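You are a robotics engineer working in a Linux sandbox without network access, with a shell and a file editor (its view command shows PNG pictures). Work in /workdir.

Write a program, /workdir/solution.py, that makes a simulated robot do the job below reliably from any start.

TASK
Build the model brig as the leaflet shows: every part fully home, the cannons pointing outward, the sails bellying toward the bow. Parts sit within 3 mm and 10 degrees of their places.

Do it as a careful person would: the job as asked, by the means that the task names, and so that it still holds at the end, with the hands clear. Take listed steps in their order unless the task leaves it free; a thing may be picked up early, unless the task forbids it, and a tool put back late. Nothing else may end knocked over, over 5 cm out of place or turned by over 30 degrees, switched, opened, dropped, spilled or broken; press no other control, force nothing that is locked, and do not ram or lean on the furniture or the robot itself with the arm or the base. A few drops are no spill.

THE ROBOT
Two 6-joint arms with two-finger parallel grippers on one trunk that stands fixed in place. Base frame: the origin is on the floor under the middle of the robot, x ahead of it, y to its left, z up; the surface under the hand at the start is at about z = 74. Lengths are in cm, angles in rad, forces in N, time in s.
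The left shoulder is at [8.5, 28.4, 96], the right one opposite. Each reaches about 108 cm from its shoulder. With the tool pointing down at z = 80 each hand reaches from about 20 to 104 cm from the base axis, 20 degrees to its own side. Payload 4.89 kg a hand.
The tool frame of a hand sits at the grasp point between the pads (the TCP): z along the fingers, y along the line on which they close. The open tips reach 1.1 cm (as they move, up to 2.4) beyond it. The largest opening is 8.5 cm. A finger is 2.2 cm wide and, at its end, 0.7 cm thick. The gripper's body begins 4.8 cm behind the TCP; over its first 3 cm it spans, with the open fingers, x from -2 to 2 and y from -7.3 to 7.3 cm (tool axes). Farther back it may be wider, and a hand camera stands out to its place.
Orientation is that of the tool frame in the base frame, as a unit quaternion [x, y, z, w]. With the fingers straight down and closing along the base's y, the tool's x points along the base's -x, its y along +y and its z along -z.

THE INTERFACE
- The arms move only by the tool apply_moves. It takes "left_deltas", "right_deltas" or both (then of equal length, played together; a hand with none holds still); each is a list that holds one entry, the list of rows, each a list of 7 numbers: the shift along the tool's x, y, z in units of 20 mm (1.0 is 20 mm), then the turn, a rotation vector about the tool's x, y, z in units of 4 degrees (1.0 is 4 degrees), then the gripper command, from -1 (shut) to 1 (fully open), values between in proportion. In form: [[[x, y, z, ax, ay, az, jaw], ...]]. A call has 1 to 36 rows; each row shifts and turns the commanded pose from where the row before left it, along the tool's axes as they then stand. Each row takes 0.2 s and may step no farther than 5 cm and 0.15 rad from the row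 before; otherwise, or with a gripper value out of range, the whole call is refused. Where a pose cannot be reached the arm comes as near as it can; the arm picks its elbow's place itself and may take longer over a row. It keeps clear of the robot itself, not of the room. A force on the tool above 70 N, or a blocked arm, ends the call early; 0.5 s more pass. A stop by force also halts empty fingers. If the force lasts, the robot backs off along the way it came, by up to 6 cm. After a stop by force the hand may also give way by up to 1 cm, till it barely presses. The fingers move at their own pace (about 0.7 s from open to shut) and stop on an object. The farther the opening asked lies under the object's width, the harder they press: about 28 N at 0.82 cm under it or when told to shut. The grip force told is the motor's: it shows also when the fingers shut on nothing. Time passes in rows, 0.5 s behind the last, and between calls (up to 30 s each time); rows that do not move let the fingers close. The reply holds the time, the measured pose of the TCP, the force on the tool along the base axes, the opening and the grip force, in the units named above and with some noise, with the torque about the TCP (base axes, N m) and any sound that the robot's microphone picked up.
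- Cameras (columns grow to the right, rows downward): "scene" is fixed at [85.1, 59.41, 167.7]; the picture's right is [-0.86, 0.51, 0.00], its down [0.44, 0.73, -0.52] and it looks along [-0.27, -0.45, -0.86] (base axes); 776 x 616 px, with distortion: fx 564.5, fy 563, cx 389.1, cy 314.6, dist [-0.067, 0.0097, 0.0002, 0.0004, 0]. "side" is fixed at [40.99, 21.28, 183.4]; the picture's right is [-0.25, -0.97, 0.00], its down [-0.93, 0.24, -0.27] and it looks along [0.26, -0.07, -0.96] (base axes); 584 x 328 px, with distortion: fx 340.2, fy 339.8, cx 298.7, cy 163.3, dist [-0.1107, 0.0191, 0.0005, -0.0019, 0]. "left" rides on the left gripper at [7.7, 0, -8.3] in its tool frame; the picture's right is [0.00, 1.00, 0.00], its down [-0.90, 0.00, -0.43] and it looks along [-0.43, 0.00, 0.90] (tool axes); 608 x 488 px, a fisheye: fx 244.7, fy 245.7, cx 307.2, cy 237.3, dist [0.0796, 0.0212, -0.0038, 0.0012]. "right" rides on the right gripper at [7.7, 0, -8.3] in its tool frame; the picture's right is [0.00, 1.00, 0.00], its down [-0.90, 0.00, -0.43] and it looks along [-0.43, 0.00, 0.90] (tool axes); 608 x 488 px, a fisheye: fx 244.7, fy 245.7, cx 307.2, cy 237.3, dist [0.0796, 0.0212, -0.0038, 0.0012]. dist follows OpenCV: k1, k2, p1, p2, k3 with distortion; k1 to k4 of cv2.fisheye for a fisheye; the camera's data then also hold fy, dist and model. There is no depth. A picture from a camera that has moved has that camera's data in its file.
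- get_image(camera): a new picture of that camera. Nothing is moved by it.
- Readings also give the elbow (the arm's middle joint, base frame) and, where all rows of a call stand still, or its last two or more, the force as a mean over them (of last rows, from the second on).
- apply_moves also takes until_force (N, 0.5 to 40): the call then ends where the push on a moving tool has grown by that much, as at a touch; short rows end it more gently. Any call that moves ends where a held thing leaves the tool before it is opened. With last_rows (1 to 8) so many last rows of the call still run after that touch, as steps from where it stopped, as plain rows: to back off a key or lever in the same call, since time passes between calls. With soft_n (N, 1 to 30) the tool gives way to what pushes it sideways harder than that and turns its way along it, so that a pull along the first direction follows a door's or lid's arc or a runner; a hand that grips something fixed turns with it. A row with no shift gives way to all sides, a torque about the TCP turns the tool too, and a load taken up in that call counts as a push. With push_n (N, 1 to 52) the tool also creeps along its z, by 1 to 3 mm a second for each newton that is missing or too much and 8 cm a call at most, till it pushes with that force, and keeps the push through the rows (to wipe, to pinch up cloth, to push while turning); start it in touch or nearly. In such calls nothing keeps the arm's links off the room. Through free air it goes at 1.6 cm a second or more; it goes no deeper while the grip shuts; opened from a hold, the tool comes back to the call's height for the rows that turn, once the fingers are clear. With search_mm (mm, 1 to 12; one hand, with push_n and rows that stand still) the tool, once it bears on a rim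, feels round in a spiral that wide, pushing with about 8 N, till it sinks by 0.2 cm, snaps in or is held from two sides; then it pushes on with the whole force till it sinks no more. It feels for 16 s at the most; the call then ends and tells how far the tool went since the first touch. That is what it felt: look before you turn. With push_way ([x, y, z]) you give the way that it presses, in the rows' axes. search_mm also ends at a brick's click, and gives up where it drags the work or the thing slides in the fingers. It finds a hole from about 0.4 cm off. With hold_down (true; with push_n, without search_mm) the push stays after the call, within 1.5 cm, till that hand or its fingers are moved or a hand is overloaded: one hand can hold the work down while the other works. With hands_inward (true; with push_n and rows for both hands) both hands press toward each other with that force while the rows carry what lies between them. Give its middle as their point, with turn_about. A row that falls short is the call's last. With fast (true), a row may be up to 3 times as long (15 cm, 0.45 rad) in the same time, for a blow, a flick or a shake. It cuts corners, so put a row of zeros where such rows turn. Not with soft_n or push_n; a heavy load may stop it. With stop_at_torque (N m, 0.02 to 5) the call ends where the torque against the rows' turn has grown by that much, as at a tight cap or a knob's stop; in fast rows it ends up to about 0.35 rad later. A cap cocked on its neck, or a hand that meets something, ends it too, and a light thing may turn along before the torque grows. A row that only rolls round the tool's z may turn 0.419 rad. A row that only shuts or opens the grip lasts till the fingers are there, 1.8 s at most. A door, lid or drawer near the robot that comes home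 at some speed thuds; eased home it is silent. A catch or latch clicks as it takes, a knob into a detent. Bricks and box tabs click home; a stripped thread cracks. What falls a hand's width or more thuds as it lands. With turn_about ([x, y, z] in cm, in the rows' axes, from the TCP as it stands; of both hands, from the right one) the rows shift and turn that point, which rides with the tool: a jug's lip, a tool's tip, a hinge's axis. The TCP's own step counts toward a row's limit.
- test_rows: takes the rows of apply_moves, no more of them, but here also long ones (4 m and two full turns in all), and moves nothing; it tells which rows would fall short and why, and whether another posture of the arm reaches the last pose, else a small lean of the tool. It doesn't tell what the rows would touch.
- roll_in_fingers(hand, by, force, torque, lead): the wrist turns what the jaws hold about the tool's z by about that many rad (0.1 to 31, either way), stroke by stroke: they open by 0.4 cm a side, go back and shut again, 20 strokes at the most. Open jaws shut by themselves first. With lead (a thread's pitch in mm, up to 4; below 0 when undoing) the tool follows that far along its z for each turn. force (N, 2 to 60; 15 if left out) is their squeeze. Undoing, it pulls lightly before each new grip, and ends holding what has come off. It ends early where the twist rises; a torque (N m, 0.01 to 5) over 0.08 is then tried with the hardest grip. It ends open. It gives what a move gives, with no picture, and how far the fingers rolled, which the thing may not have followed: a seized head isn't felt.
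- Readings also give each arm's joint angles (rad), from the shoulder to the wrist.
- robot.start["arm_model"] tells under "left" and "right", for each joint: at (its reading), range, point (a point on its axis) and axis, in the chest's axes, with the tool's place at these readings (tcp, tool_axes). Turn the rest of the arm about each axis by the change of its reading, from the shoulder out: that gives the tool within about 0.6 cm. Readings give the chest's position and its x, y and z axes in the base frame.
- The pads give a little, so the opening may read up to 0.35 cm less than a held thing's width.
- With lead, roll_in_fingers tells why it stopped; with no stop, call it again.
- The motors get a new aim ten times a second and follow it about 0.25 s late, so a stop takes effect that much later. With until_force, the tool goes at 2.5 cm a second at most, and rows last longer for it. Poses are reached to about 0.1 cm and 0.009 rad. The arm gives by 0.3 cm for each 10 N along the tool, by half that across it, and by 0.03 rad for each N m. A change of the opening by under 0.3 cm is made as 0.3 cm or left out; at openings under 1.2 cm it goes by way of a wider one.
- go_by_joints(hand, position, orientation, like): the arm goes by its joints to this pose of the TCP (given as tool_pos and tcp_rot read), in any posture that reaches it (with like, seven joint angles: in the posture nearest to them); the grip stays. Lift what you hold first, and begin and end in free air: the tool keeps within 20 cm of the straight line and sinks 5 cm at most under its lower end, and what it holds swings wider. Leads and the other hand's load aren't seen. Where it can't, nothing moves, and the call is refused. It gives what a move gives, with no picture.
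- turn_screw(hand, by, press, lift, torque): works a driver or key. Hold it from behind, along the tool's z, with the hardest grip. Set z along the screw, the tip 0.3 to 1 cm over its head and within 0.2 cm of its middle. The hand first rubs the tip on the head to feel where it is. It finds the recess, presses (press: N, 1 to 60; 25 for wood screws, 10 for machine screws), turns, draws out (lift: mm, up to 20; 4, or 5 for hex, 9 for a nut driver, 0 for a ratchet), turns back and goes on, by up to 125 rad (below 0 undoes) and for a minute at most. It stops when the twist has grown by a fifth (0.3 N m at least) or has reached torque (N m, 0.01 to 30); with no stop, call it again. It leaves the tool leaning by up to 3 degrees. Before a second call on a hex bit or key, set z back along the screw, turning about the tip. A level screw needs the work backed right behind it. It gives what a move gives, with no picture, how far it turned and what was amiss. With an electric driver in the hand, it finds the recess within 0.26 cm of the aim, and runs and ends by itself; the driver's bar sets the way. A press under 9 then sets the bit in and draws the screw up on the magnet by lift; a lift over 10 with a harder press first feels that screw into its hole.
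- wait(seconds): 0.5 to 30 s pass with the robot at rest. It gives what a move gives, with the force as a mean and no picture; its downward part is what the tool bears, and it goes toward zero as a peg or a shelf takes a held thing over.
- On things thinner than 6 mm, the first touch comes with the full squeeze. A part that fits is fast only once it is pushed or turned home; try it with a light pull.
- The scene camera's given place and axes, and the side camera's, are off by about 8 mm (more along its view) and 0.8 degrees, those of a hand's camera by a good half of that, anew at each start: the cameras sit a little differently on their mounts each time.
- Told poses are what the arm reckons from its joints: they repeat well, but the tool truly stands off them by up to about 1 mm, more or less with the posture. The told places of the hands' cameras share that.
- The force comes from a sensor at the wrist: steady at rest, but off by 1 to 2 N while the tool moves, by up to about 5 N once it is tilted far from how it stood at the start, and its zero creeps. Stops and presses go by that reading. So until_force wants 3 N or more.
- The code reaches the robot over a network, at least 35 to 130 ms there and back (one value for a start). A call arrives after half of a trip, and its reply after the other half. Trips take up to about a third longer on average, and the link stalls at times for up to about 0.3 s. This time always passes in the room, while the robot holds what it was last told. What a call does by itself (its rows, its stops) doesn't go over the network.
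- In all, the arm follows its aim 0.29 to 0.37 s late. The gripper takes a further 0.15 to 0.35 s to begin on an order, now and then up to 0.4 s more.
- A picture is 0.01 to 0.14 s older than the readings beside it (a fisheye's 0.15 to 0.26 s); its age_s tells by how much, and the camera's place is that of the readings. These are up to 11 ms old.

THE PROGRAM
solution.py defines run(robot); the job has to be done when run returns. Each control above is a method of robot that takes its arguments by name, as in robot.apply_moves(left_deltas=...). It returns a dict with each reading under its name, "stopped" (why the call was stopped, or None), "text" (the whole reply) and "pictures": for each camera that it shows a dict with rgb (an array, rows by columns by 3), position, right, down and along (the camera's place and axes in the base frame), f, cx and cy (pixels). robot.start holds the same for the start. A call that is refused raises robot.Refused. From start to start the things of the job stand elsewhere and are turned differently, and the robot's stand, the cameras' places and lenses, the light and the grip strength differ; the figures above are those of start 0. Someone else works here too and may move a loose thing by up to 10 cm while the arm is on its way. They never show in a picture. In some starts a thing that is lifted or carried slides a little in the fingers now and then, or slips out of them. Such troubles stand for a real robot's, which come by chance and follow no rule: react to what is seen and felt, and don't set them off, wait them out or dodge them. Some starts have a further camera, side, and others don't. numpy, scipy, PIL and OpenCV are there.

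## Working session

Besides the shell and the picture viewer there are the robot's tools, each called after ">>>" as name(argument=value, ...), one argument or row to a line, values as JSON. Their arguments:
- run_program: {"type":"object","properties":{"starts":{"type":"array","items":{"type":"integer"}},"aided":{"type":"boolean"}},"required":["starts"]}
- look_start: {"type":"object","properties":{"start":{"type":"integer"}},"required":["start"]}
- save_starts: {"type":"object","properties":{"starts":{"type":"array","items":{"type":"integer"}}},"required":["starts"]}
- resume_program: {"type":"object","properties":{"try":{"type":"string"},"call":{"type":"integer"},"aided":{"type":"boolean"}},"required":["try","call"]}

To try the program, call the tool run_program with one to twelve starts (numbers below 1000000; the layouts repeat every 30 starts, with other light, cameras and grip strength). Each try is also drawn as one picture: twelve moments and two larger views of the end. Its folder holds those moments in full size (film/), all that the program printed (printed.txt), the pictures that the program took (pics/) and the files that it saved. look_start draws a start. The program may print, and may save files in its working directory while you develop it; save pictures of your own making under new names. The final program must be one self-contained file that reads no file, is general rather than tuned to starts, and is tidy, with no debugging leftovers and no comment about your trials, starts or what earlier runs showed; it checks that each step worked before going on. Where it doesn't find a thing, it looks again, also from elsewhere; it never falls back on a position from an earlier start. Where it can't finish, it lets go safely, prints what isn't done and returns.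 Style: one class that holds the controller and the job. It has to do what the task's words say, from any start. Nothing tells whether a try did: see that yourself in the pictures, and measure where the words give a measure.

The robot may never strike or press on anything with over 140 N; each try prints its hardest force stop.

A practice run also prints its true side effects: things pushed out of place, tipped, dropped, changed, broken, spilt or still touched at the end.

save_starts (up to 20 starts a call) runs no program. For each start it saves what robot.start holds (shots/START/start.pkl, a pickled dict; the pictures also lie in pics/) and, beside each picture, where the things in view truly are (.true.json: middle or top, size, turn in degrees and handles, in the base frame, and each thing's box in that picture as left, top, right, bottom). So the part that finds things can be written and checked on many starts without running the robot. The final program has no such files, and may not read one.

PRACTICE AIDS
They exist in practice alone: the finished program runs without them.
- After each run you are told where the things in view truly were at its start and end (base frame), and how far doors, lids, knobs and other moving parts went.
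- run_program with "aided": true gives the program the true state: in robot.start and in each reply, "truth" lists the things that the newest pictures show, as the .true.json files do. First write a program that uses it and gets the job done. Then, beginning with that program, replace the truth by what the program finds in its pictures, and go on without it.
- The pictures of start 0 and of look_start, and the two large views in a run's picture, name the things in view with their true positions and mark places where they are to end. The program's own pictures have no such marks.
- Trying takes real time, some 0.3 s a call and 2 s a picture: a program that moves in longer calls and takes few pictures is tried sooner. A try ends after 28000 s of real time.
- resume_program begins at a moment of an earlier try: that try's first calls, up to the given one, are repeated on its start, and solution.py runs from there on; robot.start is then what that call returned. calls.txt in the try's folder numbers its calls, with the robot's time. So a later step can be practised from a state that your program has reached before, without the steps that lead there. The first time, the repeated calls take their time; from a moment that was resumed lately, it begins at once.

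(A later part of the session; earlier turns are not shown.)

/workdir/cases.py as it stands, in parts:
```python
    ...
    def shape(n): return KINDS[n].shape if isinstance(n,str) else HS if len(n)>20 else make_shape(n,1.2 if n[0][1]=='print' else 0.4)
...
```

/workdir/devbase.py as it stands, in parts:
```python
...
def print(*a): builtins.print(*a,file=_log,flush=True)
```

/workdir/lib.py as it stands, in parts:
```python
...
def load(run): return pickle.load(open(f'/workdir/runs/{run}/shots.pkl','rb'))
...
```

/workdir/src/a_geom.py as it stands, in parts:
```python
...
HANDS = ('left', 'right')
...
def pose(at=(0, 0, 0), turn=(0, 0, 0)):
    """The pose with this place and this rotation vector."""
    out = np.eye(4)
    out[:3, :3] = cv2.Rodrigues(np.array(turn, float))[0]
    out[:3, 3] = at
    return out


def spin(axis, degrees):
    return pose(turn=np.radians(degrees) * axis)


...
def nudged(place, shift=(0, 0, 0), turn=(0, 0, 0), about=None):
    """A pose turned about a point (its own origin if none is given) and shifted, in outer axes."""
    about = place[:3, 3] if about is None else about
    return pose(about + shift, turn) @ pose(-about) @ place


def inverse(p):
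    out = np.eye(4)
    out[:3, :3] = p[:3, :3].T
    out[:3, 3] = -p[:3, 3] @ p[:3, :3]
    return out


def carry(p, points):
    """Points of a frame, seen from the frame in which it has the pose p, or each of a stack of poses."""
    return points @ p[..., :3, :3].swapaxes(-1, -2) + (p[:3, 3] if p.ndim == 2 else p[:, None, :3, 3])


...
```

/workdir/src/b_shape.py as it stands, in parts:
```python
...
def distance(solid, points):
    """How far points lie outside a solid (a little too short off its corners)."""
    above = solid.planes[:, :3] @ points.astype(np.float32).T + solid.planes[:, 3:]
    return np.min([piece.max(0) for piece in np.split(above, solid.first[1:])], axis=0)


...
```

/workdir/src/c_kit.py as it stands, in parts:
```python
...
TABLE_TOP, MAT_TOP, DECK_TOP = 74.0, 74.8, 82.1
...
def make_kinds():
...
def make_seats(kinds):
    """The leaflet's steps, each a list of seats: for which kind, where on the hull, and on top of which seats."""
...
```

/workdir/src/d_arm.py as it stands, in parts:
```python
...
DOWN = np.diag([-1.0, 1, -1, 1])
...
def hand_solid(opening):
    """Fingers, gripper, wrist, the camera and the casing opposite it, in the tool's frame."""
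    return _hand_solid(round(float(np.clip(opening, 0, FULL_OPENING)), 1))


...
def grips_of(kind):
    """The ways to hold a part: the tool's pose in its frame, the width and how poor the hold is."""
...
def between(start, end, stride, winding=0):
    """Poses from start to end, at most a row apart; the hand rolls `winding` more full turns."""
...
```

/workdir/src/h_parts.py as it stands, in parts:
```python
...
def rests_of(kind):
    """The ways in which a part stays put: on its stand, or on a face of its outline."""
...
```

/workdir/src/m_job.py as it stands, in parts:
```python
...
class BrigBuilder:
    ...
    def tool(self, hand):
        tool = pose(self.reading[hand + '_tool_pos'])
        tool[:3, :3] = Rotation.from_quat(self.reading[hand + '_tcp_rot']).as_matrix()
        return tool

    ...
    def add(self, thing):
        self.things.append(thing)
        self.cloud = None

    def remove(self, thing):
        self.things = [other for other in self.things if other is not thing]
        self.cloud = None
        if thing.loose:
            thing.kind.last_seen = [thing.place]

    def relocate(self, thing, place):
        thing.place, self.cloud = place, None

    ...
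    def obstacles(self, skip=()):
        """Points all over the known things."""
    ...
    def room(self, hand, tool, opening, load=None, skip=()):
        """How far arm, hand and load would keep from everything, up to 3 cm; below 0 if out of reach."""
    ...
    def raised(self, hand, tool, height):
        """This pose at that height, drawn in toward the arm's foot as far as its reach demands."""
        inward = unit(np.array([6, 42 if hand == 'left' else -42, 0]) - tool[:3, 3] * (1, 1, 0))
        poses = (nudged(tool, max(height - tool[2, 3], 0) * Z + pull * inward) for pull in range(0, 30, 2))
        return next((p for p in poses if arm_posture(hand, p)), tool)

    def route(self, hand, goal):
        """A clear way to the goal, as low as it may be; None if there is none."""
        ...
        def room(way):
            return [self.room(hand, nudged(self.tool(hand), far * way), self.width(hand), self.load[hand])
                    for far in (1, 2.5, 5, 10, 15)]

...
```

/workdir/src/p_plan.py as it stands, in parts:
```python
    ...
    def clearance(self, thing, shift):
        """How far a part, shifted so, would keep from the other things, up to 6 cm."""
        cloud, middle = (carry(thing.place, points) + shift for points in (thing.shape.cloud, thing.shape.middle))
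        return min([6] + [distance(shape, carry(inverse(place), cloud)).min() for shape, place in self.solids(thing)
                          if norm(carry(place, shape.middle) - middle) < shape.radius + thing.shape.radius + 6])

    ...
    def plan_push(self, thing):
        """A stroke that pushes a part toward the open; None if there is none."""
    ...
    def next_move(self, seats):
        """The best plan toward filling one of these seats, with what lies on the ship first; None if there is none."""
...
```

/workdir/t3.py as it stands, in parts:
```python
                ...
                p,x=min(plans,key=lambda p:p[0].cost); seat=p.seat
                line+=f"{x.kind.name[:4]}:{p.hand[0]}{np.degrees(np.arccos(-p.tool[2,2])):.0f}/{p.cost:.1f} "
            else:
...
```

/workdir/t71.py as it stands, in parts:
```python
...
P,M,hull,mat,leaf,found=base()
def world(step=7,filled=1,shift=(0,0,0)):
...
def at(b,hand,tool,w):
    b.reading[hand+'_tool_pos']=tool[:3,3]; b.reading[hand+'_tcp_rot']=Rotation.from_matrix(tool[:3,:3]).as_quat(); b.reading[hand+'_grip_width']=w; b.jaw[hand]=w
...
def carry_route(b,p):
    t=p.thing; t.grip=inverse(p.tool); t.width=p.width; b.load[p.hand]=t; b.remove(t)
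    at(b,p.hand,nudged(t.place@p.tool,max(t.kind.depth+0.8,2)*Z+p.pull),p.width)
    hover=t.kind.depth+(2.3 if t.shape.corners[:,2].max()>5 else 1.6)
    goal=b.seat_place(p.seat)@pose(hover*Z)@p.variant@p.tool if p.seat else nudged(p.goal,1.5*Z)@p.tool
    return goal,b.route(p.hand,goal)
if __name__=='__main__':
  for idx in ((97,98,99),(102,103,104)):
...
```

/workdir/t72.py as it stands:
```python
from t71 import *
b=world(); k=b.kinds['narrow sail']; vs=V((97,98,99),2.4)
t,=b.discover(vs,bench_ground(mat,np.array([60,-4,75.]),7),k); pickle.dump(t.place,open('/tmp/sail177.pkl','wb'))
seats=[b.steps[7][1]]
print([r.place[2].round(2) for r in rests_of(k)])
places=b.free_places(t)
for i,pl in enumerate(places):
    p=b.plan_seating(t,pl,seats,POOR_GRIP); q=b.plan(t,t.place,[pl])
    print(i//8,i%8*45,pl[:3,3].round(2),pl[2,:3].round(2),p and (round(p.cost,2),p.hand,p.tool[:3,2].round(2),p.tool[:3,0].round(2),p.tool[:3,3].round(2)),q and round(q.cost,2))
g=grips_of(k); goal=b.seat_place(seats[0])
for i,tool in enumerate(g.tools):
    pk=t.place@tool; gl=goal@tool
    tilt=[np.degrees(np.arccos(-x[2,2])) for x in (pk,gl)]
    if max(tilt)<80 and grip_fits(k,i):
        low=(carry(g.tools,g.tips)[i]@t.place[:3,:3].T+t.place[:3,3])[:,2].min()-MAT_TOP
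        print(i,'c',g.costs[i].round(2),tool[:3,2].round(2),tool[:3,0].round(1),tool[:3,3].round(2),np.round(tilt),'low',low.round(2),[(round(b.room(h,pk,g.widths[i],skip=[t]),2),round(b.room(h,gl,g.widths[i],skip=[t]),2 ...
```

```bash
cd /workdir && sed -i 's/^seats=\[b.steps\[7\]\[1\]\]/seats=[b.steps[7][1]]; t.pull=b.way_out(t)/' t72.py && python3 t72.py | sed 's/np.float[0-9]*//g' | head -90
```

```text
[array([-0.92, -0.02, -0.4 ,  1.55]), array([0.85, 0.  , 0.52, 0.61]), array([0.  , 0.  , 1.  , 5.22])]
0 0 [60.76 -3.91 76.35] [-0.92 -0.02 -0.4 ] None 0.51
0 45 [60.66 -3.72 76.35] [-0.92 -0.02 -0.4 ] None 0.5
0 90 [60.46 -3.65 76.35] [-0.92 -0.02 -0.4 ] ((3.53), 'left', array([ 0.87,  0.  , -0.5 ]), array([-0.5 ,  0.  , -0.87]), array([-2.25,  0.  ,  2.13])) 0.49
0 135 [60.27 -3.75 76.35] [-0.92 -0.02 -0.4 ] ((4.97), 'left', array([ 0.87,  0.  , -0.5 ]), array([0.5 , 0.  , 0.87]), array([-2.25,  0.  ,  2.13])) 0.48
0 180 [60.21 -3.96 76.35] [-0.92 -0.02 -0.4 ] ((3.55), 'left', array([ 0.87,  0.  , -0.5 ]), array([-0.5 ,  0.  , -0.87]), array([-2.25,  0.  ,  2.13])) 0.47
0 225 [60.31 -4.15 76.35] [-0.92 -0.02 -0.4 ] ((3.55), 'left', array([ 0.87,  0.  , -0.5 ]), array([-0.5 ,  0.  , -0.87]), array([-2.25,  0.  ,  2.13])) 0.48
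0 270 [60.51 -4.21 76.35] [-0.92 -0.02 -0.4 ] None 0.49
0 315 [60.7  -4.11 76.35] [-0.92 -0.02 -0.4 ] None 0.5
1 0 [60.09 -3.93 75.41] [0.85 0.   0.52] ((2.52), 'left', array([-0.71,  0.  , -0.71]), array([-0.71,  0.  ,  0.71]), array([0.85, 0.  , 2.95])) None
1 45 [60.21 -4.21 75.41] [0.85 0.   0.52] ((2.55), 'left', array([-0.71,  0.  , -0.71]), array([-0.71,  0.  ,  0.71]), array([0.85, 0.  , 2.95])) None
1 90 [60.48 -4.32 75.41] [0.85 0.   0.52] ((2.59), 'left', array([-0.71,  0.  , -0.71]), array([-0.71,  0.  ,  0.71]), array([0.85, 0.  , 2.95])) None
1 135 [60.76 -4.21 75.41] [0.85 0.   0.52] ((2.62), 'right', array([-0.71,  0.  , -0.71]), array([-0.71,  0.  ,  0.71]), array([0.85, 0.  , 2.95])) None
1 180 [60.87 -3.93 75.41] [0.85 0.   0.52] ((4.08), 'left', array([-0.71,  0.  , -0.71]), array([ 0.71,  0.  , -0.71]), array([0.85, 0.  , 2.95])) None
1 225 [60.76 -3.65 75.41] [0.85 0.   0.52] None None
1 270 [60.48 -3.54 75.41] [0.85 0.   0.52] ((2.53), 'left', array([-0.71,  0.  , -0.71]), array([-0.71,  0.  ,  0.71]), array([0.85, 0.  , 2.95])) None
1 315 [60.21 -3.65 75.41] [0.85 0.   0.52] ((2.51), 'left', array([-0.71,  0.  , -0.71]), array([-0.71,  0.  ,  0.71]), array([0.85, 0.  , 2.95])) None
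1446 c 0.73 [ 0.97  0.   -0.26] [-0.3  0.  -1. ] [-2.51  0.    1.5 ] [41. 75.] low 0.54 [((0.53), -1.0), ((0.53), -1.0)]
1447 c 0.52 [ 0.97  0.   -0.26] [-0.3  0.  -1. ] [-2.27  0.    1.44] [41. 75.] low 0.35 [((0.35), -1.0), ((0.35), -1.0)]
1448 c 0.29 [ 0.97  0.   -0.26] [-0.3  0.  -1. ] [-2.03  0.    1.37] [41. 75.] low 0.16 [((0.16), -1.0), ((0.16), -1.0)]
1452 c 0.83 [ 0.97  0.   -0.26] [-0.3  0.  -1. ] [-2.57  0.    1.26] [41. 75.] low 0.7 [((0.7), -1.0), ((0.7), -1.0)]
1453 c 0.62 [ 0.97  0.   -0.26] [-0.3  0.  -1. ] [-2.33  0.    1.2 ] [41. 75.] low 0.51 [((0.51), -1.0), ((0.51), -1.0)]
1454 c 0.39 [ 0.97  0.   -0.26] [-0.3  0.  -1. ] [-2.09  0.    1.13] [41. 75.] low 0.32 [((0.32), -1.0), ((0.32), -1.0)]
1458 c 0.84 [ 0.97  0.   -0.26] [-0.3  0.  -1. ] [-2.44  0.    1.74] [41. 75.] low 0.37 [((0.37), -1.0), ((0.37), -1.0)]
1459 c 0.63 [ 0.97  0.   -0.26] [-0.3  0.  -1. ] [-2.2   0.    1.68] [41. 75.] low 0.18 [((0.18), -1.0), ((0.18), -1.0)]
1460 c 0.4 [ 0.97  0.   -0.26] [-0.3  0.  -1. ] [-1.96  0.    1.61] [41. 75.] low -0.01 [((-0.01), -1.0), ((-0.01), -1.0)]
1464 c 0.97 [ 0.97  0.   -0.26] [-0.3  0.  -1. ] [-2.64  0.    1.02] [41. 75.] low 0.86 [((0.86), -1.0), ((0.86), -1.0)]
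1465 c 0.78 [ 0.97  0.   -0.26] [-0.3  0.  -1. ] [-2.4   0.    0.95] [41. 75.] low 0.68 [((0.68), -1.0), ((0.68), -1.0)]
1466 c 0.61 [ 0.97  0.   -0.26] [-0.3  0.  -1. ] [-2.16  0.    0.89] [41. 75.] low 0.49 [((0.49), -1.0), ((0.49), -1.0)]
1470 c 0.82 [ 0.97  0.   -0.26] [-0.3  0.  -1. ] [-2.14  0.    1.92] [41. 75.] low 0.02 [((0.02), -1.0), ((0.02), -1.0)]
1471 c 0.62 [ 0.97  0.   -0.26] [-0.3  0.  -1. ] [-1.9   0.    1.86] [41. 75.] low -0.17 [((-0.17), -1.0), ((-0.17), -1.0)]
1475 c 1.13 [ 0.97  0.   -0.26] [-0.3  0.  -1. ] [-2.5   0.    0.57] [41. 75.] low 0.94 [((0.94), -1.0), ((0.94), -1.0)]
1476 c 1.0 [ 0.97  0.   -0.26] [-0.3  0.  -1. ] [-2.26  0.    0.5 ] [41. 75.] low 0.75 [((0.75), -1.0), ((0.75), -1.0)]
1480 c 1.13 [ 0.97  0.   -0.26] [-0.3  0.  -1. ] [-2.04  0.    2.31] [41. 75.] low -0.25 [((-0.25), -1.0), ((-0.25), -1.0)]
1481 c 0.98 [ 0.97  0.   -0.26] [-0.3  0.  -1. ] [-1.79  0.    2.24] [41. 75.] low -0.43 [((-0.43), -1.0), ((-0.43), -1.0)]
1485 c 0.73 [ 0.97  0.   -0.26] [0.3 0.  1. ] [-2.51  0.    1.5 ] [41. 75.] low 0.54 [((0.53), -1.0), ((0.53), -1.0)]
1486 c 0.52 [ 0.97  0.   -0.26] [0.3 0.  1. ] [-2.27  0.    1.44] [41. 75.] low 0.35 [((0.35), -1.0), ((0.35), -1.0)]
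1487 c 0.29 [ 0.97  0.   -0.26] [0.3 0.  1. ] [-2.03  0.    1.37] [41. 75.] low 0.16 [((0.16), -1.0), ((0.16), -1.0)]
1491 c 0.84 [ 0.97  0.   -0.26] [0.3 0.  1. ] [-2.44  0.    1.74] [41. 75.] low 0.37 [((0.37), -1.0), ((0.37), -1.0)]
1492 c 0.63 [ 0.97  0.   -0.26] [0.3 0.  1. ] [-2.2   0.    1.68] [41. 75.] low 0.18 [((0.18), -1.0), ((0.18), -1.0)]
1493 c 0.4 [ 0.97  0.   -0.26] [0.3 0.  1. ] [-1.96  0.    1.61] [41. 75.] low -0.01 [((-0.01), -1.0), ((-0.01), -1.0)]
1497 c 0.83 [ 0.97  0.   -0.26] [0.3 0.  1. ] [-2.57  0.    1.26] [41. 75.] low 0.7 [((0.7), -1.0), ((0.7), -1.0)]
1498 c 0.62 [ 0.97  0.   -0.26] [0.3 0.  1. ] [-2.33  0.    1.2 ] [41. 75.] low 0.51 [((0.51), -1.0), ((0.51), -1.0)]
1499 c 0.39 [ 0.97  0.   -0.26] [0.3 0.  1. ] [-2.09  0.    1.13] [41. 75.] low 0.32 [((0.32), -1.0), ((0.32), -1.0)]
1503 c 0.82 [ 0.97  0.   -0.26] [0.3 0.  1. ] [-2.14  0.    1.92] [41. 75.] low 0.02 [((0.02), -1.0), ((0.02), -1.0)]
1504 c 0.62 [ 0.97  0.   -0.26] [0.3 0.  1. ] [-1.9   0.    1.86] [41. 75.] low -0.17 [((-0.17), -1.0), ((-0.17), -1.0)]
1508 c 0.97 [ 0.97  0.   -0.26] [0.3 0.  1. ] [-2.64  0.    1.02] [41. 75.] low 0.86 [((0.86), -1.0), ((0.86), -1.0)]
1509 c 0.78 [ 0.97  0.   -0.26] [0.3 0.  1. ] [-2.4   0.    0.95] [41. 75.] low 0.68 [((0.68), -1.0), ((0.68), -1.0)]
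1510 c 0.61 [ 0.97  0.   -0.26] [0.3 0.  1. ] [-2.16  0.    0.89] [41. 75.] low 0.49 [((0.49), -1.0), ((0.49), -1.0)]
1514 c 1.13 [ 0.97  0.   -0.26] [0.3 0.  1. ] [-2.04  0.    2.31] [41. 75.] low -0.25 [((-0.25), -1.0), ((-0.25), -1.0)]
1515 c 0.98 [ 0.97  0.   -0.26] [0.3 0.  1. ] [-1.79  0.    2.24] [41. 75.] low -0.43 [((-0.43), -1.0), ((-0.43), -1.0)]
1519 c 1.13 [ 0.97  0.   -0.26] [0.3 0.  1. ] [-2.5   0.    0.57] [41. 75.] low 0.94 [((0.94), -1.0), ((0.94), -1.0)]
1520 c 1.0 [ 0.97  0.   -0.26] [0.3 0.  1. ] [-2.26  0.    0.5 ] [41. 75.] low 0.75 [((0.75), -1.0), ((0.75), -1.0)]
1524 c 0.76 [ 0.87  0.   -0.5 ] [-0.5  0.  -0.9] [-2.25  0.    2.13] [56. 60.] low 0.32 [((-0.04), (0.1)), ((0.32), -1.0)]
1525 c 0.49 [ 0.87  0.   -0.5 ] [-0.5  0.  -0.9] [-2.03  0.    2.  ] [56. 60.] low 0.18 [((-0.18), (0.02)), ((0.18), -1.0)]
1526 c 0.27 [ 0.87  0.   -0.5 ] [-0.5  0.  -0.9] [-1.82  0.    1.88] [56. 60.] low 0.04 [((-0.32), (0.02)), ((0.04), -1.0)]
1530 c 0.86 [ 0.87  0.   -0.5 ] [-0.5  0.  -0.9] [-2.37  0.    1.91] [56. 60.] low 0.52 [((0.16), (0.1)), ((0.52), -1.0)]
1531 c 0.6 [ 0.87  0.   -0.5 ] [-0.5  0.  -0.9] [-2.16  0.    1.79] [56. 60.] low 0.38 [((0.02), (0.02)), ((0.38), -1.0)]
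1532 c 0.4 [ 0.87  0.   -0.5 ] [-0.5  0.  -0.9] [-1.94  0.    1.66] [56. 60.] low 0.25 [((-0.12), (0.02)), ((0.25), -1.0)]
1536 c 0.87 [ 0.87  0.   -0.5 ] [-0.5  0.  -0.9] [-2.12  0.    2.35] [56. 60.] low 0.11 [((-0.25), (0.17)), ((0.11), -1.0)]
1537 c 0.62 [ 0.87  0.   -0.5 ] [-0.5  0.  -0.9] [-1.91  0.    2.22] [56. 60.] low -0.03 [((-0.39), (0.05)), ((-0.03), -1.0)]
1538 c 0.4 [ 0.87  0.   -0.5 ] [-0.5  0.  -0.9] [-1.69  0.    2.1 ] [56. 60.] low -0.17 [((-0.53), (0.02)), ((-0.17), -1.0)]
1542 c 0.99 [ 0.87  0.   -0.5 ] [-0.5  0.  -0.9] [-2.5  0.   1.7] [56. 60.] low 0.73 [((0.37), (0.1)), ((0.73), -1.0)]
1543 c 0.76 [ 0.87  0.   -0.5 ] [-0.5  0.  -0.9] [-2.28  0.    1.57] [56. 60.] low 0.59 [((0.23), (0.02)), ((0.59), -1.0)]
1544 c 0.59 [ 0.87  0.   -0.5 ] [-0.5  0.  -0.9] [-2.07  0.    1.45] [56. 60.] low 0.45 [((0.09), (0.02)), ((0.45), -1.0)]
1548 c 0.79 [ 0.87  0.   -0.5 ] [-0.5  0.  -0.9] [-1.78  0.    2.44] [56. 60.] low -0.24 [((-0.6), (0.19)), ((-0.24), -1.0)]
1549 c 0.59 [ 0.87  0.   -0.5 ] [-0.5  0.  -0.9] [-1.57  0.    2.31] [56. 60.] low -0.38 [((-0.74), (0.12)), ((-0.38), -1.0)]
1553 c 1.13 [ 0.87  0.   -0.5 ] [-0.5  0.  -0.9] [-2.48  0.    1.22] [56. 60.] low 0.92 [((0.56), (0.02)), ((0.92), -1.0)]
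1554 c 1.0 [ 0.87  0.   -0.5 ] [-0.5  0.  -0.9] [-2.27  0.    1.1 ] [56. 60.] low 0.79 [((0.42), (0.02)), ((0.79), -1.0)]
1558 c 1.08 [ 0.87  0.   -0.5 ] [-0.5  0.  -0.9] [-1.58  0.    2.78] [56. 60.] low -0.57 [((-0.93), (0.4)), ((-0.57), -1.0)]
1559 c 0.95 [ 0.87  0.   -0.5 ] [-0.5  0.  -0.9] [-1.37  0.    2.66] [56. 60.] low -0.71 [((-1.07), (0.37)), ((-0.71), -1.0)]
1563 c 0.76 [ 0.87  0.   -0.5 ] [0.5 0.  0.9] [-2.25  0.    2.13] [56. 60.] low 0.32 [((-0.52), (0.1)), ((-0.52), -1.0)]
1564 c 0.49 [ 0.87  0.   -0.5 ] [0.5 0.  0.9] [-2.03  0.    2.  ] [56. 60.] low 0.18 [((-0.66), (0.02)), ((-0.66), -1.0)]
1565 c 0.27 [ 0.87  0.   -0.5 ] [0.5 0.  0.9] [-1.82  0.    1.88] [56. 60.] low 0.04 [((-0.8), (0.02)), ((-0.8), -1.0)]
1569 c 0.87 [ 0.87  0.   -0.5 ] [0.5 0.  0.9] [-2.12  0.    2.35] [56. 60.] low 0.11 [((-0.73), (0.17)), ((-0.73), -1.0)]
1570 c 0.62 [ 0.87  0.   -0.5 ] [0.5 0.  0.9] [-1.91  0.    2.22] [56. 60.] low -0.03 [((-0.87), (0.05)), ((-0.87), -1.0)]
1571 c 0.4 [ 0.87  0.   -0.5 ] [0.5 0.  0.9] [-1.69  0.    2.1 ] [56. 60.] low -0.17 [((-1.01), (0.02)), ((-1.01), -1.0)]
1575 c 0.86 [ 0.87  0.   -0.5 ] [0.5 0.  0.9] [-2.37  0.    1.91] [56. 60.] low 0.52 [((-0.32), (0.1)), ((-0.32), -1.0)]
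1576 c 0.6 [ 0.87  0.   -0.5 ] [0.5 0.  0.9] [-2.16  0.    1.79] [56. 60.] low 0.38 [((-0.45), (0.02)), ((-0.45), -1.0)]
1577 c 0.4 [ 0.87  0.   -0.5 ] [0.5 0.  0.9] [-1.94  0.    1.66] [56. 60.] low 0.25 [((-0.59), (0.02)), ((-0.59), -1.0)]
1581 c 0.79 [ 0.87  0.   -0.5 ] [0.5 0.  0.9] [-1.78  0.    2.44] [56. 60.] low -0.24 [((-1.08), (0.19)), ((-1.08), -1.0)]
1582 c 0.59 [ 0.87  0.   -0.5 ] [0.5 0.  0.9] [-1.57  0.    2.31] [56. 60.] low -0.38 [((-1.22), (0.12)), ((-1.22), -1.0)]
1586 c 0.99 [ 0.87  0.   -0.5 ] [0.5 0.  0.9] [-2.5  0.   1.7] [56. 60.] low 0.73 [((-0.11), (0.1)), ((-0.11), -1.0)]
1587 c 0.76 [ 0.87  0.   -0.5 ] [0.5 0.  0.9] [-2.28  0.    1.57] [56. 60.] low 0.59 [((-0.25), (0.02)), ((-0.25), -1.0)]
1588 c 0.59 [ 0.87  0.   -0.5 ] [0.5 0.  0.9] [-2.07  0.    1.45] [56. 60.] low 0.45 [((-0.39), (0.02)), ((-0.39), -1.0)]
1592 c 1.08 [ 0.87  0.   -0.5 ] [0.5 0.  0.9] [-1.58  0.    2.78] [56. 60.] low -0.57 [((-1.41), (0.4)), ((-1.41), -1.0)]
1593 c 0.95 [ 0.87  0.   -0.5 ] [0.5 0.  0.9] [-1.37  0.    2.66] [56. 60.] low -0.71 [((-1.55), (0.37)), ((-1.55), -1.0)]
1597 c 1.13 [ 0.87  0.   -0.5 ] [0.5 0.  0.9] [-2.48  0.    1.22] [56. 60.] low 0.92 [((0.09), (0.02)), ((0.09), -1.0)]
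1598 c 1.0 [ 0.87  0.   -0.5 ] [0.5 0.  0.9] [-2.27  0.    1.1 ] [56. 60.] low 0.79 [((-0.05), (0.02)), ((-0.05), -1.0)]
1602 c 0.76 [ 0.71  0.   -0.71] [-0.7  0.  -0.7] [-1.84  0.    2.67] [71. 45.] low 0.15 [(-1.0, (0.26)), (-1.0, -1.0)]
```

```bash
cd /workdir && cat > t73.py <<'E'
from t71 import *
import collections
def parked(h):
    s=1 if h=='left' else -1
    return pose((38,62*s,106))@spin(Z,40*s)@DOWN
def real(k,rest,place,rng,bias):
    c=carry(place,rest.centre)
    if place[2,2]>0.99: return nudged(place,rng.normal(size=3)*(0.1,0.1,0.02),rng.normal()*0.03*Z,c)
    p=nudged(place,rng.normal(size=3)*(0.1,0.1,0),bias*place[:3,1]+rng.normal(size=3)*0.015,c)
    p[2,3]-=carry(p,k.shape.cloud)[:,2].min()-MAT_TOP+rng.normal()*0.03+0.03
    return p
def trial(step,x0,y0,seed,verbose=False):
    rng=np.random.default_rng(seed)
    n=len(make_seats(make_kinds())[step]) if 0 else (4,1,1,1,2,2,2,2,2)[step]
    filled=1 if step in (5,7) else rng.integers(n)
    b=world(step,filled,(x0-hull[0,3],y0-hull[1,3],0)); k=b.steps[step][0].kind; seats=b.steps[step][filled:]
    k.grips,k.rests=CACHE.get(k.name,(None,None)); 
    if k.rests:
        for r in k.rests: r.kind=k
    rests=[r for r in rests_of(k) if not r.stand]; grips_of(k); CACHE[k.name]=k.grips,k.rests
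    bias=np.radians(rng.uniform(-3.5,3.5))
    def put(place):
        rest=max(rests,key=lambda r:max(r.place[2,:3]@v[:3,:3]@place[2,:3] for v in k.variants))
        t=Record(kind=k,shape=k.shape,place=real(k,rest,place,rng,bias),loose=True,rest=rest,upright=place[2,2]>0.99,sure=True); b.add(t); return t
    while 1:
        rest=rests[rng.integers(len(rests))]; yr=(-10,40) if step in (5,7) else (-40,40)
        t=put(pose(carry(b.mat,np.array([rng.uniform(-15,12),rng.uniform(*yr),0])))@spin(Z,rng.uniform(0,360))@rest.place)
        if b.clearance(t,0)>0.3: break
        b.remove(t)
    out=[f'{k.name} {x0} {y0} s{seed} rest{[r is rest for r in rests].index(True)} {(t.place-b.hull.place)[:2,3].round()}']
    for it in range(8):
        p=b.next_move(seats)
        if not p:
            if k.failed or getattr(k,'dead_ends',0) and 'clr' not in out[-1]: k.failed=[]; k.dead_ends=[]; out.append('clr'); continue
            q=b.plan_push(t)
            if not q: return False,out+['NOPLAN']
            b.pushed_from.append(q.start); b.relocate(t,nudged(t.place,0.8*q.shift)); out.append('push'); continue
        tried=p.hand,t.place@p.tool; at(b,p.hand,parked(p.hand),p.opening); o=HANDS[p.hand=='left']; at(b,o,parked(o),2)
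        tag=('S' if p.seat else 'R')+p.hand[0]+f'{p.cost:.1f}'
        if not b.route(p.hand,t.place@p.tool@pose(-6*Z)):
            if verbose: return b,p
            k.failed.append(tried); out.append(tag+'!approach'); continue
        goal,r=carry_route(b,p); b.load[p.hand]=None
        if not r and not p.seat:
            b.load[p.hand]=t; r=b.route(p.hand,nudged(goal,5.5*Z)); b.load[p.hand]=None
        if not r:
            if verbose: b.load[p.hand]=t; return b,p,goal
            k.failed.append(tried); out.append(tag+'!carry'); b.add(t); continue
        out.append(tag); k.failed=[]
        if p.seat: return True,out
        t=put(p.goal)
    return False,out
CACHE={}
if __name__=='__main__':
    steps=eval(sys.argv[1]); reps=int(sys.argv[2]); c=collections.Counter()
    for step in steps:
        for i,(x0,y0,rep) in enumerate(itertools.product((60,65,70,75,80),(-3.4,1.6,6.6,11.6,16.6),range(reps))):
            ok,out=trial(step,x0,y0,1000*step+int(x0*7+y0*3)+10000*rep); c[step,ok]+=1
            if not ok or len(out)>3 or '!' in ''.join(out): print('ok  ' if ok else 'FAIL',*out,flush=True)
    print(c,time.process_time())
E
(timeout 560 python3 t73.py "[5]" 2 > s5.txt 2>&1 & timeout 560 python3 t73.py "[7]" 2 > s7.txt 2>&1; wait); cat s5.txt s7.txt
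```

```text
ok   wide sail 60 -3.4 s5409 rest1 [-10.   1.] push push push Rl2.9 Sr2.5
ok   wide sail 60 -3.4 s15409 rest1 [-13.   6.] Sr2.0!carry Sr2.4!carry Sl2.5!carry Sr2.6!carry Rl2.0 Sl1.9!approach Sr1.9
ok   wide sail 60 16.6 s15469 rest1 [-16.  -4.] push Rl2.9 Sr1.7
ok   wide sail 65 1.6 s5459 rest0 [-13.  12.] Sl3.4!carry Sl4.0!carry Sl5.2!carry Sl6.9!carry Rr0.3 Sl3.4
ok   wide sail 65 6.6 s5474 rest1 [-10.   8.] push Rl3.0 Sr2.5
FAIL wide sail 65 6.6 s15474 rest1 [-1. 30.] push NOPLAN
ok   wide sail 65 11.6 s5489 rest1 [-10.   0.] push push push push Rl3.0 Sl2.4
ok   wide sail 65 11.6 s15489 rest1 [-13.  -9.] Sl1.8!carry Sr1.9!carry Sl2.3!carry Sr2.4!carry Sl2.4!carry Sr2.5!carry Rl1.9 Sl2.4
ok   wide sail 65 16.6 s5504 rest1 [ 4. 30.] push push Sl1.9!carry Sl2.4!carry Sl2.5!carry Rl2.0!carry Rl2.9 Sl2.0
ok   wide sail 65 16.6 s15504 rest1 [-9. -4.] push push push push push Rl3.0 Sl2.5
FAIL wide sail 70 6.6 s5509 rest1 [-7. 24.] push push Sl2.3!carry Rl1.9!carry Rl3.1!carry Rl4.8!carry Rl6.8!carry clr
ok   wide sail 75 -3.4 s5514 rest1 [-13.  -7.] push Rl3.1 Sl2.1
FAIL wide sail 75 1.6 s5529 rest1 [ 7. 24.] push push push push push push push push
FAIL wide sail 75 16.6 s5574 rest0 [-3. 24.] Rl0.5!carry Rl1.1!carry Rl1.3!carry Rl1.3!carry Rl1.9!carry Rl1.9!carry Rl2.3!carry Rl2.3!carry
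ok   wide sail 80 6.6 s15579 rest1 [-9.  0.] push push push push push Rl2.9 Sl1.9
FAIL wide sail 80 16.6 s15609 rest1 [-17.  15.] Rl1.4 Rl1.4 Rl1.4 Rl1.5 Rl1.4 Rl1.4 Rl1.4 Rl1.4
Counter({(5, True): 45, (5, False): 5}) 393.692212415
FAIL narrow sail 60 -3.4 s17409 rest1 [-4. 25.] Sr2.5!carry Sl2.6!carry Sr3.1!carry Sl3.2!carry Sr4.0!carry Sl4.2!carry Sr4.3!carry Sl4.4!carry
FAIL narrow sail 65 16.6 s7504 rest1 [-13.   7.] Sl2.4!carry Sr2.5!carry Sl3.0!carry Sr3.1!carry Sl3.9!carry Sr4.0!carry Sl4.2!carry Sr4.3!carry
ok   narrow sail 70 1.6 s7494 rest0 [-19.  20.] Rr0.5 Rr0.4 Sl3.6
FAIL narrow sail 70 6.6 s7509 rest1 [-10.  15.] Sr2.5!carry Sl2.6!carry Sr3.1!carry Sl3.2!carry Sr4.0!carry Sr4.3!carry Sl4.4!carry Sr4.6!carry
ok   narrow sail 70 11.6 s17524 rest0 [-15.  -3.] Rl0.5 Rr0.5 Sl3.6
ok   narrow sail 75 6.6 s7544 rest1 [-12.   3.] push push push push Sr4.1
FAIL narrow sail 80 1.6 s17564 rest1 [-11.  -9.] Sr2.4!carry Sr3.0!carry Sr3.9!carry Sr4.2!carry Sr4.5!carry Sr5.7!carry Sr5.9!carry Rl1.5
FAIL narrow sail 80 6.6 s7579 rest1 [ 4. 22.] push push push push push push push push
ok   narrow sail 80 16.6 s7609 rest1 [-2. 23.] push push push Sl4.3
ok   narrow sail 80 16.6 s17609 rest0 [-13.   8.] Sl5.0!carry Sl5.6!carry Sl6.8!carry Rl0.5 Sl4.9
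Counter({(7, True): 45, (7, False): 5}) 274.931943815
```

```bash
cd /workdir && cat > t74.py <<'E'
from t73 import *
for a in eval(sys.argv[1]):
    r=trial(*a,verbose=True)
    if len(r)<3: print(a,'->',r if isinstance(r[0],bool) else 'approach'); continue
    b,p,goal=r; t=p.thing; s=b.tool(p.hand); print('##',a,p.hand,bool(p.seat),p.tool[:3,2].round(2),p.pull)
    print(' start',s[:3,3].round(1),s[:3,2].round(2),why(p.hand,s),round(b.room(p.hand,s,p.width,t),2))
    print('  up',[(round(b.room(p.hand,nudged(s,u*Z),p.width,t),1)) for u in range(0,30,2)])
    print(' goal',goal[:3,3].round(1),goal[:3,2].round(2),why(p.hand,goal),round(b.room(p.hand,goal,p.width,t),2))
    print('  up',[(round(b.room(p.hand,nudged(goal,u*Z),p.width,t),1)) for u in range(0,30,2)])
    for z in (110,):
      A,B=b.raised(p.hand,s,z),b.raised(p.hand,goal,z)
      print('  z',z,[(round(b.room(p.hand,q,p.width,t),1)) for q in between(A,B,2)])
E
python3 t74.py "[(7,60,-3.4,17409),(7,65,16.6,7504),(7,70,6.6,7509),(7,80,1.6,17564),(7,80,16.6,17609),(5,60,-3.4,15409),(5,65,1.6,5459),(5,65,11.6,15489),(5,75,16.6,5574),(5,70,6.6,5509)]" | sed 's/np.float[0-9]*(\([^)]*\))/\1/g'
```

```text
## (7, 60, -3.4, 17409) right True [-0.71  0.   -0.71] [0. 0. 0.]
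 start [54.9 23.6 81.5] [ 0.17 -0.17 -0.97] True n 0.97 span 72.3 roll 1.69 out 1.00 wrist [ 51.  28. 105.] 0.23
  up [0.2, 0.2, 0.2, 0.3, 3.0, 3.0, 3.0, 3.0, 3.0, 3.0, 3.0, 3.0, 3.0, 3.0, 3.0]
 goal [ 60.    2.5 105. ] [-0.    0.71 -0.71] True n 0.73 span 54.7 roll 1.91 out 0.97 wrist [ 60. -15. 122.] 1.35
  up [1.4, 1.7, 1.6, 3.0, 3.0, 3.0, 3.0, 3.0, 3.0, 3.0, 3.0, 3.0, 3.0, 3.0, 3.0]
  z 110 [3.0, 3.0, 3.0, 3.0, 3.0, 3.0, 3.0, 3.0, 3.0, 3.0, 3.0]
## (7, 65, 16.6, 7504) left True [-0.71  0.   -0.71] [0. 0. 0.]
 start [50.6 25.1 81.7] [ 0.13 -0.17 -0.98] True n 0.99 span 32.5 roll 0.89 out 0.99 wrist [ 48.  29. 105.] 0.76
  up [0.8, 0.4, 0.4, 0.4, 0.2, 0.3, 0.2, 1.1, 3.0, 3.0, 3.0, 3.0, 3.0, 3.0, 3.0]
 goal [ 65.   22.5 105. ] [-0.    0.71 -0.71] True n 0.75 span 65.7 roll 1.08 out 0.94 wrist [ 65.   5. 122.] 1.35
  up [1.4, 1.7, 1.6, 3.0, 3.0, 3.0, 3.0, 3.0, 3.0, 3.0, 3.0, 3.0, 3.0, 3.0, -1.0]
  z 110 [3.0, 3.0, 3.0, 3.0, 3.0, 3.0, 3.0, 3.0, 3.0]
## (7, 70, 6.6, 7509) right True [-0.71  0.   -0.71] [0. 0. 0.]
 start [57.5 21.7 81.5] [ 0.25  0.01 -0.97] True n 0.99 span 67.3 roll 0.63 out 0.98 wrist [ 51.  21. 105.] 0.3
  up [0.3, 0.2, 0.2, 0.9, 3.0, 3.0, 3.0, 3.0, 3.0, 3.0, 3.0, 3.0, 3.0, 3.0, 3.0]
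 goal [ 70.   12.5 105. ] [-0.    0.71 -0.71] True n 0.75 span 67.4 roll 2.04 out 0.95 wrist [ 70.  -5. 122.] 1.35
  up [1.4, 1.7, 1.6, 3.0, 3.0, 3.0, 3.0, 3.0, 3.0, 3.0, 3.0, 3.0, 3.0, 3.0, -1.0]
  z 110 [3.0, 3.0, 3.0, 3.0, 3.0, 3.0, 3.0, 3.0, 3.0, 3.0, 3.0, 3.0, 3.0, 3.0, 3.0]
## (7, 80, 1.6, 17564) right True [-0.5   0.   -0.87] [0. 0. 0.]
 start [66.4 -6.2 81.5] [ 0.41 -0.21 -0.89] True n 0.93 span 54.2 roll 0.94 out 0.96 wrist [ 56.  -1. 103.] 0.24
  up [0.2, 0.1, 0.1, 0.2, 0.2, 0.3, 0.3, 0.2, 0.3, 0.2, 0.8, 3.0, 3.0, 3.0, 3.0]
 goal [ 80.    7.9 105.3] [-0.    0.5  -0.87] True n 0.88 span 77.6 roll 1.93 out 0.98 wrist [ 80.  -4. 126.] 1.29
  up [1.3, 1.7, 1.6, 3.0, 3.0, -1.0, -1.0, -1.0, -1.0, -1.0, -1.0, -1.0, -1.0, -1.0, -1.0]
  z 110 [3.0, 3.0, 3.0, 3.0, 3.0, 3.0, 3.0, 3.0, 3.0, 3.0, 1.7]
## (7, 80, 16.6, 17609) left True [ 0.87  0.   -0.5 ] [0. 0. 0.]
 start [64.6 23.6 81.5] [ 0.77  0.17 -0.62] True n 0.94 span 38.0 roll -0.25 out 0.66 wrist [46. 19. 97.] 0.29
  up [0.3, 0.3, 0.3, 0.2, 0.3, 0.4, 0.8, 3.0, 3.0, 3.0, 3.0, 3.0, 3.0, 3.0, 3.0]
 goal [ 80.   25.6 104.2] [ 0.   -0.87 -0.5 ] True n 0.54 span 68.1 roll -1.11 out 0.92 wrist [ 80.  47. 116.] 1.31
  up [1.3, 1.7, 1.6, 3.0, 3.0, 3.0, 3.0, 3.0, 3.0, 3.0, 3.0, 3.0, 3.0, 3.0, -1.0]
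  z 110 [3.0, 3.0, 3.0, 3.0, 3.0, 3.0, 3.0, 3.0, 3.0, 3.0, 3.0, 3.0, 3.0, 3.0, 3.0, 3.0, 3.0, 3.0]
## (5, 60, -3.4, 15409) right True [-0.26  0.   -0.97] [0. 0. 0.]
 start [44.8  4.8 81.4] [ 0.45 -0.52 -0.72] True n 0.74 span 54.7 roll 1.85 out 0.98 wrist [34. 17. 99.] 0.26
  up [0.3, 0.2, 0.1, 0.7, 2.5, 2.2, 2.6, 3.0, 3.0, 3.0, 3.0, 3.0, 3.0, 3.0, 3.0]
 goal [60.   3.1 97.3] [-0.    0.26 -0.97] True n 0.97 span 60.0 roll 2.00 out 0.99 wrist [ 60.  -3. 121.] 1.29
  up [1.3, 1.2, 1.7, 3.0, 3.0, 3.0, 3.0, 3.0, 3.0, 3.0, 3.0, 3.0, 3.0, 3.0, 3.0]
  z 110 [3.0, 3.0, 3.0, 3.0, 3.0, 3.0, 3.0, 3.0, 3.0]
## (5, 65, 1.6, 5459) left True [ 0.87  0.   -0.5 ] [0. 0. 0.]
 start [51.3 11.5 81.3] [ 0.3   0.73 -0.62] True n 0.65 span 50.5 roll 1.10 out 0.94 wrist [44. -6. 96.] 0.14
  up [0.1, 0.1, 1.1, 2.2, 3.0, 3.0, 3.0, 3.0, 3.0, 3.0, 3.0, 3.0, 3.0, 3.0, 3.0]
 goal [65.  10.2 96. ] [ 0.   -0.87 -0.5 ] True n 0.50 span 50.2 roll 1.66 out 1.00 wrist [ 65.  31. 108.] 1.2
  up [1.2, 1.2, 1.7, 3.0, 3.0, 3.0, 3.0, 3.0, 3.0, 3.0, 3.0, 3.0, 3.0, 3.0, 3.0]
  z 110 [3.0, 3.0, 3.0, 3.0, 3.0, 3.0, 3.0, 3.0, 3.0, 3.0, 3.0, 3.0, 3.0, 3.0, 3.0]
## (5, 65, 11.6, 15489) left True [-0.26  0.   -0.97] [0. 0. 0.]
 start [49.1  2.8 81.5] [ 0.67 -0.07 -0.74] True n 0.93 span 36.4 roll -0.41 out 0.79 wrist [33.  4. 99.] 0.27
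  up [0.3, 0.3, 0.4, 0.2, 0.3, 0.2, 0.4, 3.0, 3.0, 3.0, 3.0, 3.0, 3.0, 3.0, 3.0]
 goal [65.  18.1 97.3] [-0.    0.26 -0.97] True n 0.97 span 60.5 roll 1.29 out 1.00 wrist [ 65.  12. 121.] 1.29
  up [1.3, 1.2, 1.7, 3.0, 3.0, 3.0, 3.0, 3.0, 3.0, 3.0, 3.0, 3.0, 3.0, 3.0, 3.0]
  z 110 [3.0, 3.0, 3.0, 3.0, 3.0, 3.0, 3.0, 3.0, 3.0, 3.0, 3.0, 3.0, 3.0]
## (5, 75, 16.6, 5574) left False [0.87 0.   0.5 ] [0. 0. 0.]
 start [72.4 41.6 82. ] [-0.01  0.08 -1.  ] True n 1.00 span 56.3 roll 1.67 out 1.00 wrist [ 73.  40. 106.] 0.17
  up [0.2, 0.2, 0.1, 0.3, 3.0, 3.0, 3.0, 3.0, 3.0, 3.0, 3.0, 3.0, 3.0, 3.0, 3.0]
 goal [56.6 12.7 79.7] [-0.14 -0.01 -0.99] True n 1.00 span 50.8 roll -0.25 out 0.99 wrist [ 60.  13. 104.] 1.5
  up [1.5, 3.0, 3.0, 3.0, 3.0, 3.0, 3.0, 3.0, 3.0, 3.0, 3.0, 3.0, 3.0, 3.0, 3.0]
  z 110 [3.0, 3.0, 3.0, 3.0, 3.0, 3.0, 3.0, 3.0, 3.0, 3.0, 3.0, 3.0, 3.0, 3.0, 3.0, 3.0, 3.0]
## (5, 70, 6.6, 5509) left True [-0.71  0.   -0.71] [0. 0. 0.]
 start [65.1 36.1 81.8] [ 0.16  0.01 -0.99] True n 1.00 span 44.8 roll 0.10 out 0.99 wrist [ 61.  36. 106.] 0.25
  up [0.3, 0.3, 0.2, 1.5, 3.0, 3.0, 3.0, 3.0, 3.0, 3.0, 3.0, 3.0, 3.0, 3.0, 3.0]
 goal [70.  12.7 96.6] [-0.    0.71 -0.71] True n 0.77 span 72.1 roll 0.96 out 0.91 wrist [ 70.  -4. 114.] 1.31
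  up [1.3, 1.2, 1.7, 3.0, 3.0, 3.0, 3.0, 3.0, 3.0, 3.0, 3.0, -1.0, -1.0, -1.0, -1.0]
  z 110 [3.0, 3.0, 3.0, 3.0, 3.0, 3.0, 3.0, 3.0, 3.0, 3.0, 3.0, 3.0, 3.0, 3.0]
```

```bash
cd /workdir && grep -n "def distance" -A22 src/b_shape.py; grep -n "def make_solid" -A22 src/b_shape.py;  cat > t75.py <<'E'
from t73 import *
for a in eval(sys.argv[1]):
    b,p,goal=trial(*a,verbose=True); t=p.thing; s=b.tool(p.hand); print('##',a); C=b.obstacles()
    for u in (-3.9,-2,0,2,4,6,8,10):
        q=nudged(s,u*Z); o=[]
        for solid,place in ((hand_solid(p.width),q),(t.shape,q@t.grip)):
            d=distance(solid,carry(inverse(place),C)); o+=[round(float(d.min()),2),(C[d.argmin()]-b.hull.place[:3,3]).round(1),carry(inverse(place),C[d.argmin()]).round(1)]
        print(u,*o)
E
python3 t75.py "[(7,60,-3.4,17409),(7,65,16.6,7504),(7,70,6.6,7509),(5,65,11.6,15489)]"
```

```text
53:def distance(solid, points):
54-    """How far points lie outside a solid (a little too short off its corners)."""
55-    above = solid.planes[:, :3] @ points.astype(np.float32).T + solid.planes[:, 3:]
56-    return np.min([piece.max(0) for piece in np.split(above, solid.first[1:])], axis=0)
57-
58-
59-def hides(solid, points, eye, grown=-0.015):
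60-    """Which points the solid, grown by so much, hides from the eye."""
61-    out = np.zeros(len(points), bool)
62-    near = np.flatnonzero(norm(np.cross(unit(points - eye), solid.middle - eye)) < solid.radius + 0.3)
63-    if len(near):
64-        offset = solid.planes[:, 3] - np.float32(grown)
65-        a = points[near].astype(np.float32) @ solid.planes[:, :3].T + offset
66-        b = solid.planes[:, :3] @ eye.astype(np.float32) + offset
67-        t = a / (a - b + np.float32(1e-9))
68-        enters = np.maximum.reduceat(np.where(a > 0, np.where(b > 0, 2, t), 0), solid.first, axis=1)
69-        leaves = np.minimum.reduceat(np.where((a <= 0) & (b > 0), t, 1), solid.first, axis=1)
70-        out[near] = (enters < leaves).any(1)
71-    return out
72-
73-
74-def edge_points(hull, face_of, planes, spacing):
75-    """Rows of point, way along the edge, its two faces and whether it is a sharp one."""
42:def make_solid(pieces):
43-    """A rigid body made of convex pieces, each given by its corners."""
44-    hulls = [ConvexHull(piece) for piece in pieces]
45-    faces = [np.unique(hull.equations.round(4) + 0.0, axis=0, return_inverse=True) for hull in hulls]
46-    corners = np.vstack(pieces)
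47-    middle = (corners.min(0) + corners.max(0)) / 2
48-    return Record(hulls=hulls, face_of=[f[1].ravel() for f in faces], corners=corners, middle=middle,
49-                  planes=np.vstack([f[0] for f in faces]).astype(np.float32),
50-                  first=np.cumsum([0] + [len(f[0]) for f in faces[:-1]]), radius=norm(corners - middle).max())
51-
52-
53-def distance(solid, points):
54-    """How far points lie outside a solid (a little too short off its corners)."""
55-    above = solid.planes[:, :3] @ points.astype(np.float32).T + solid.planes[:, 3:]
56-    return np.min([piece.max(0) for piece in np.split(above, solid.first[1:])], axis=0)
57-
58-
59-def hides(solid, points, eye, grown=-0.015):
60-    """Which points the solid, grown by so much, hides from the eye."""
61-    out = np.zeros(len(points), bool)
62-    near = np.flatnonzero(norm(np.cross(unit(points - eye), solid.middle - eye)) < solid.radius + 0.3)
63-    if len(near):
64-        offset = solid.planes[:, 3] - np.float32(grown)
## (7, 60, -3.4, 17409)
-3.9 0.96 [-13.3  35.7  -0.3] [10.6 -0.3 -6.9] 0.46 [ 0.2 20.3 -5.5] [ 4.4 -0.5 -4.9]
-2 2.8 [-13.3  35.7  -0.3] [11.1 -0.4 -5.1] 0.21 [-0.3 19.9 -3.9] [ 4.2 -1.1 -5. ]
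0 3.32 [-12.7  27.6  -0.3] [ 5.3 -5.3 -1.7] 0.23 [ 0.2 20.4 -1.9] [ 4.2 -0.4 -5. ]
2 3.8 [-12.7  27.6  -0.3] [ 5.7 -5.3  0.3] 0.24 [-3.4 18.5 -2.4] [ 1.6 -4.4 -5.4]
4 4.53 [-12.7  27.6  -0.3] [ 6.2 -5.4  2.2] 0.2 [-3.5 18.5 -0.5] [ 1.4 -4.5 -5.4]
6 4.52 [ 2.6 27.5 -0.5] [-3.1  6.   6.9] 0.28 [-3.6 17.3  0.7] [ 1.2 -5.4 -6.5]
8 4.49 [ 0.2 20.3 -5.5] [-5.3 -0.7 14.6] 0.55 [-1.  16.7  1.4] [ 1.2 -3.9 -9.1]
10 4.01 [ 0.2 20.3 -5.5] [-4.8 -0.7 16.5] 0.61 [-0.4 16.7  3.2] [ 1.3 -3.4 -9.5]
## (7, 65, 16.6, 7504)
-3.9 2.59 [-7.   5.1  3.1] [-8.7  3.6 -5.8] 0.5 [-4.6 -2.5 -6.3] [  7.1   0.7 -10.5]
-2 2.58 [-7.1  5.8  7.7] [-8.7  3.9 -8.6] 0.49 [-4.6  6.  -7.3] [ 1.2  6.  -6.5]
0 2.16 [-7.1  5.8  7.7] [-8.3  3.9 -6.6] 0.4 [-4.6  4.5 -6.1] [ 1.1  5.1 -7.9]
2 2.89 [-7.1  5.7  8. ] [-8.   3.8 -4.9] 0.36 [-5.  6. -3.] [ 1.3  5.8 -6.1]
4 4.73 [-5.2  7.  -1.3] [-5.8  6.2  6.2] 0.35 [-5.4  4.9 -1.4] [ 1.2  4.8 -6.9]
6 4.74 [-5.1  6.8 -0.1] [-5.8  6.2  7. ] 0.32 [-5.2  5.3  0.7] [ 1.3  5.1 -6.6]
8 4.62 [-7.1  5.8  7.7] [-6.6  3.9  1.2] 0.2 [-6.9  5.1  3.7] [ 1.6  3.7 -5.3]
10 4.4 [-7.1  5.7  8. ] [-6.3  3.9  2.9] 0.25 [-6.3  5.   5.3] [ 1.5  4.1 -5.9]
## (7, 70, 6.6, 7509)
-3.9 4.29 [-6.8  5.1  4. ] [ -6.2 -10.8  -6.9] 0.34 [-4.6 12.5 -6.1] [ 3.2 -3.6 -4.3]
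-2 4.47 [-6.6  5.2  5.7] [ -6.4 -10.7  -6.6] 0.15 [-4.6 11.  -6.1] [ 1.4 -5.  -5.1]
0 4.03 [-7.1  5.6  7.7] [ -6.  -10.3  -6.8] 0.3 [-3.2 10.6 -5.2] [ 1.1 -5.6 -6.9]
2 4.25 [-4.6 13.  -7.3] [-5.1 -2.9 10.4] 0.17 [-4.7 12.2 -1.9] [ 1.6 -3.8 -5.1]
4 3.88 [-4.6 14.  -7.3] [-4.7 -1.9 12.3] 0.16 [-4.7 10.6 -0.1] [ 1.3 -5.4 -5. ]
6 3.44 [-4.6 14.5 -7.3] [-4.2 -1.4 14.3] 0.44 [-2. 11.  0.] [ 1.  -5.3 -8.3]
8 3.0 [-4.6 15.  -7.3] [-3.8 -0.8 16.2] 0.42 [-2.  10.7  2. ] [ 1.  -5.6 -8.3]
10 2.92 [-4.6 15.  -6.1] [-3.6 -0.8 17. ] 0.6 [-0.7 12.5  3.2] [  1.2  -3.9 -10. ]
## (5, 65, 11.6, 15489)
-3.9 5.24 [-4.6 -5.7 -7.3] [-6.   4.3  9.4] 0.3 [ -4.6 -12.7  -6.1] [ 5.1 -2.6 -7.2]
-2 4.14 [-4.6 -7.7 -7.3] [-4.9  2.3 11. ] 0.36 [-4.1 -7.4 -4.1] [ 5.1  2.8 -7.1]
0 2.93 [-4.6 -9.2 -7.3] [-3.7  0.8 12.6] 0.27 [-5.  -8.1 -2. ] [ 4.7  2.  -6.3]
2 2.25 [-4.6 -9.8 -6.9] [-2.7  0.2 13.8] 0.29 [ -4.4 -10.8  -0.1] [ 5.1 -0.7 -7.1]
4 2.44 [-4.6 -9.7 -6.1] [-1.9  0.3 14.7] 0.32 [-5.4 -3.5 -1.3] [ 1.4  6.4 -7.4]
6 2.24 [-4.7 -9.9 -2.6] [-2.8  0.1 13.5] 0.22 [ -6.8 -11.8   4.1] [ 4.1 -1.9 -5.1]
8 2.28 [-4.8 -9.8 -0.4] [-2.9  0.2 13.2] 0.25 [ -6.4 -11.6   6. ] [ 4.2 -1.7 -5.5]
10 2.36 [-4.3 -9.8  0.7] [-2.7  0.2 14.3] 0.22 [ -6.6 -11.2   8.1] [ 4.1 -1.3 -5.2]
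```

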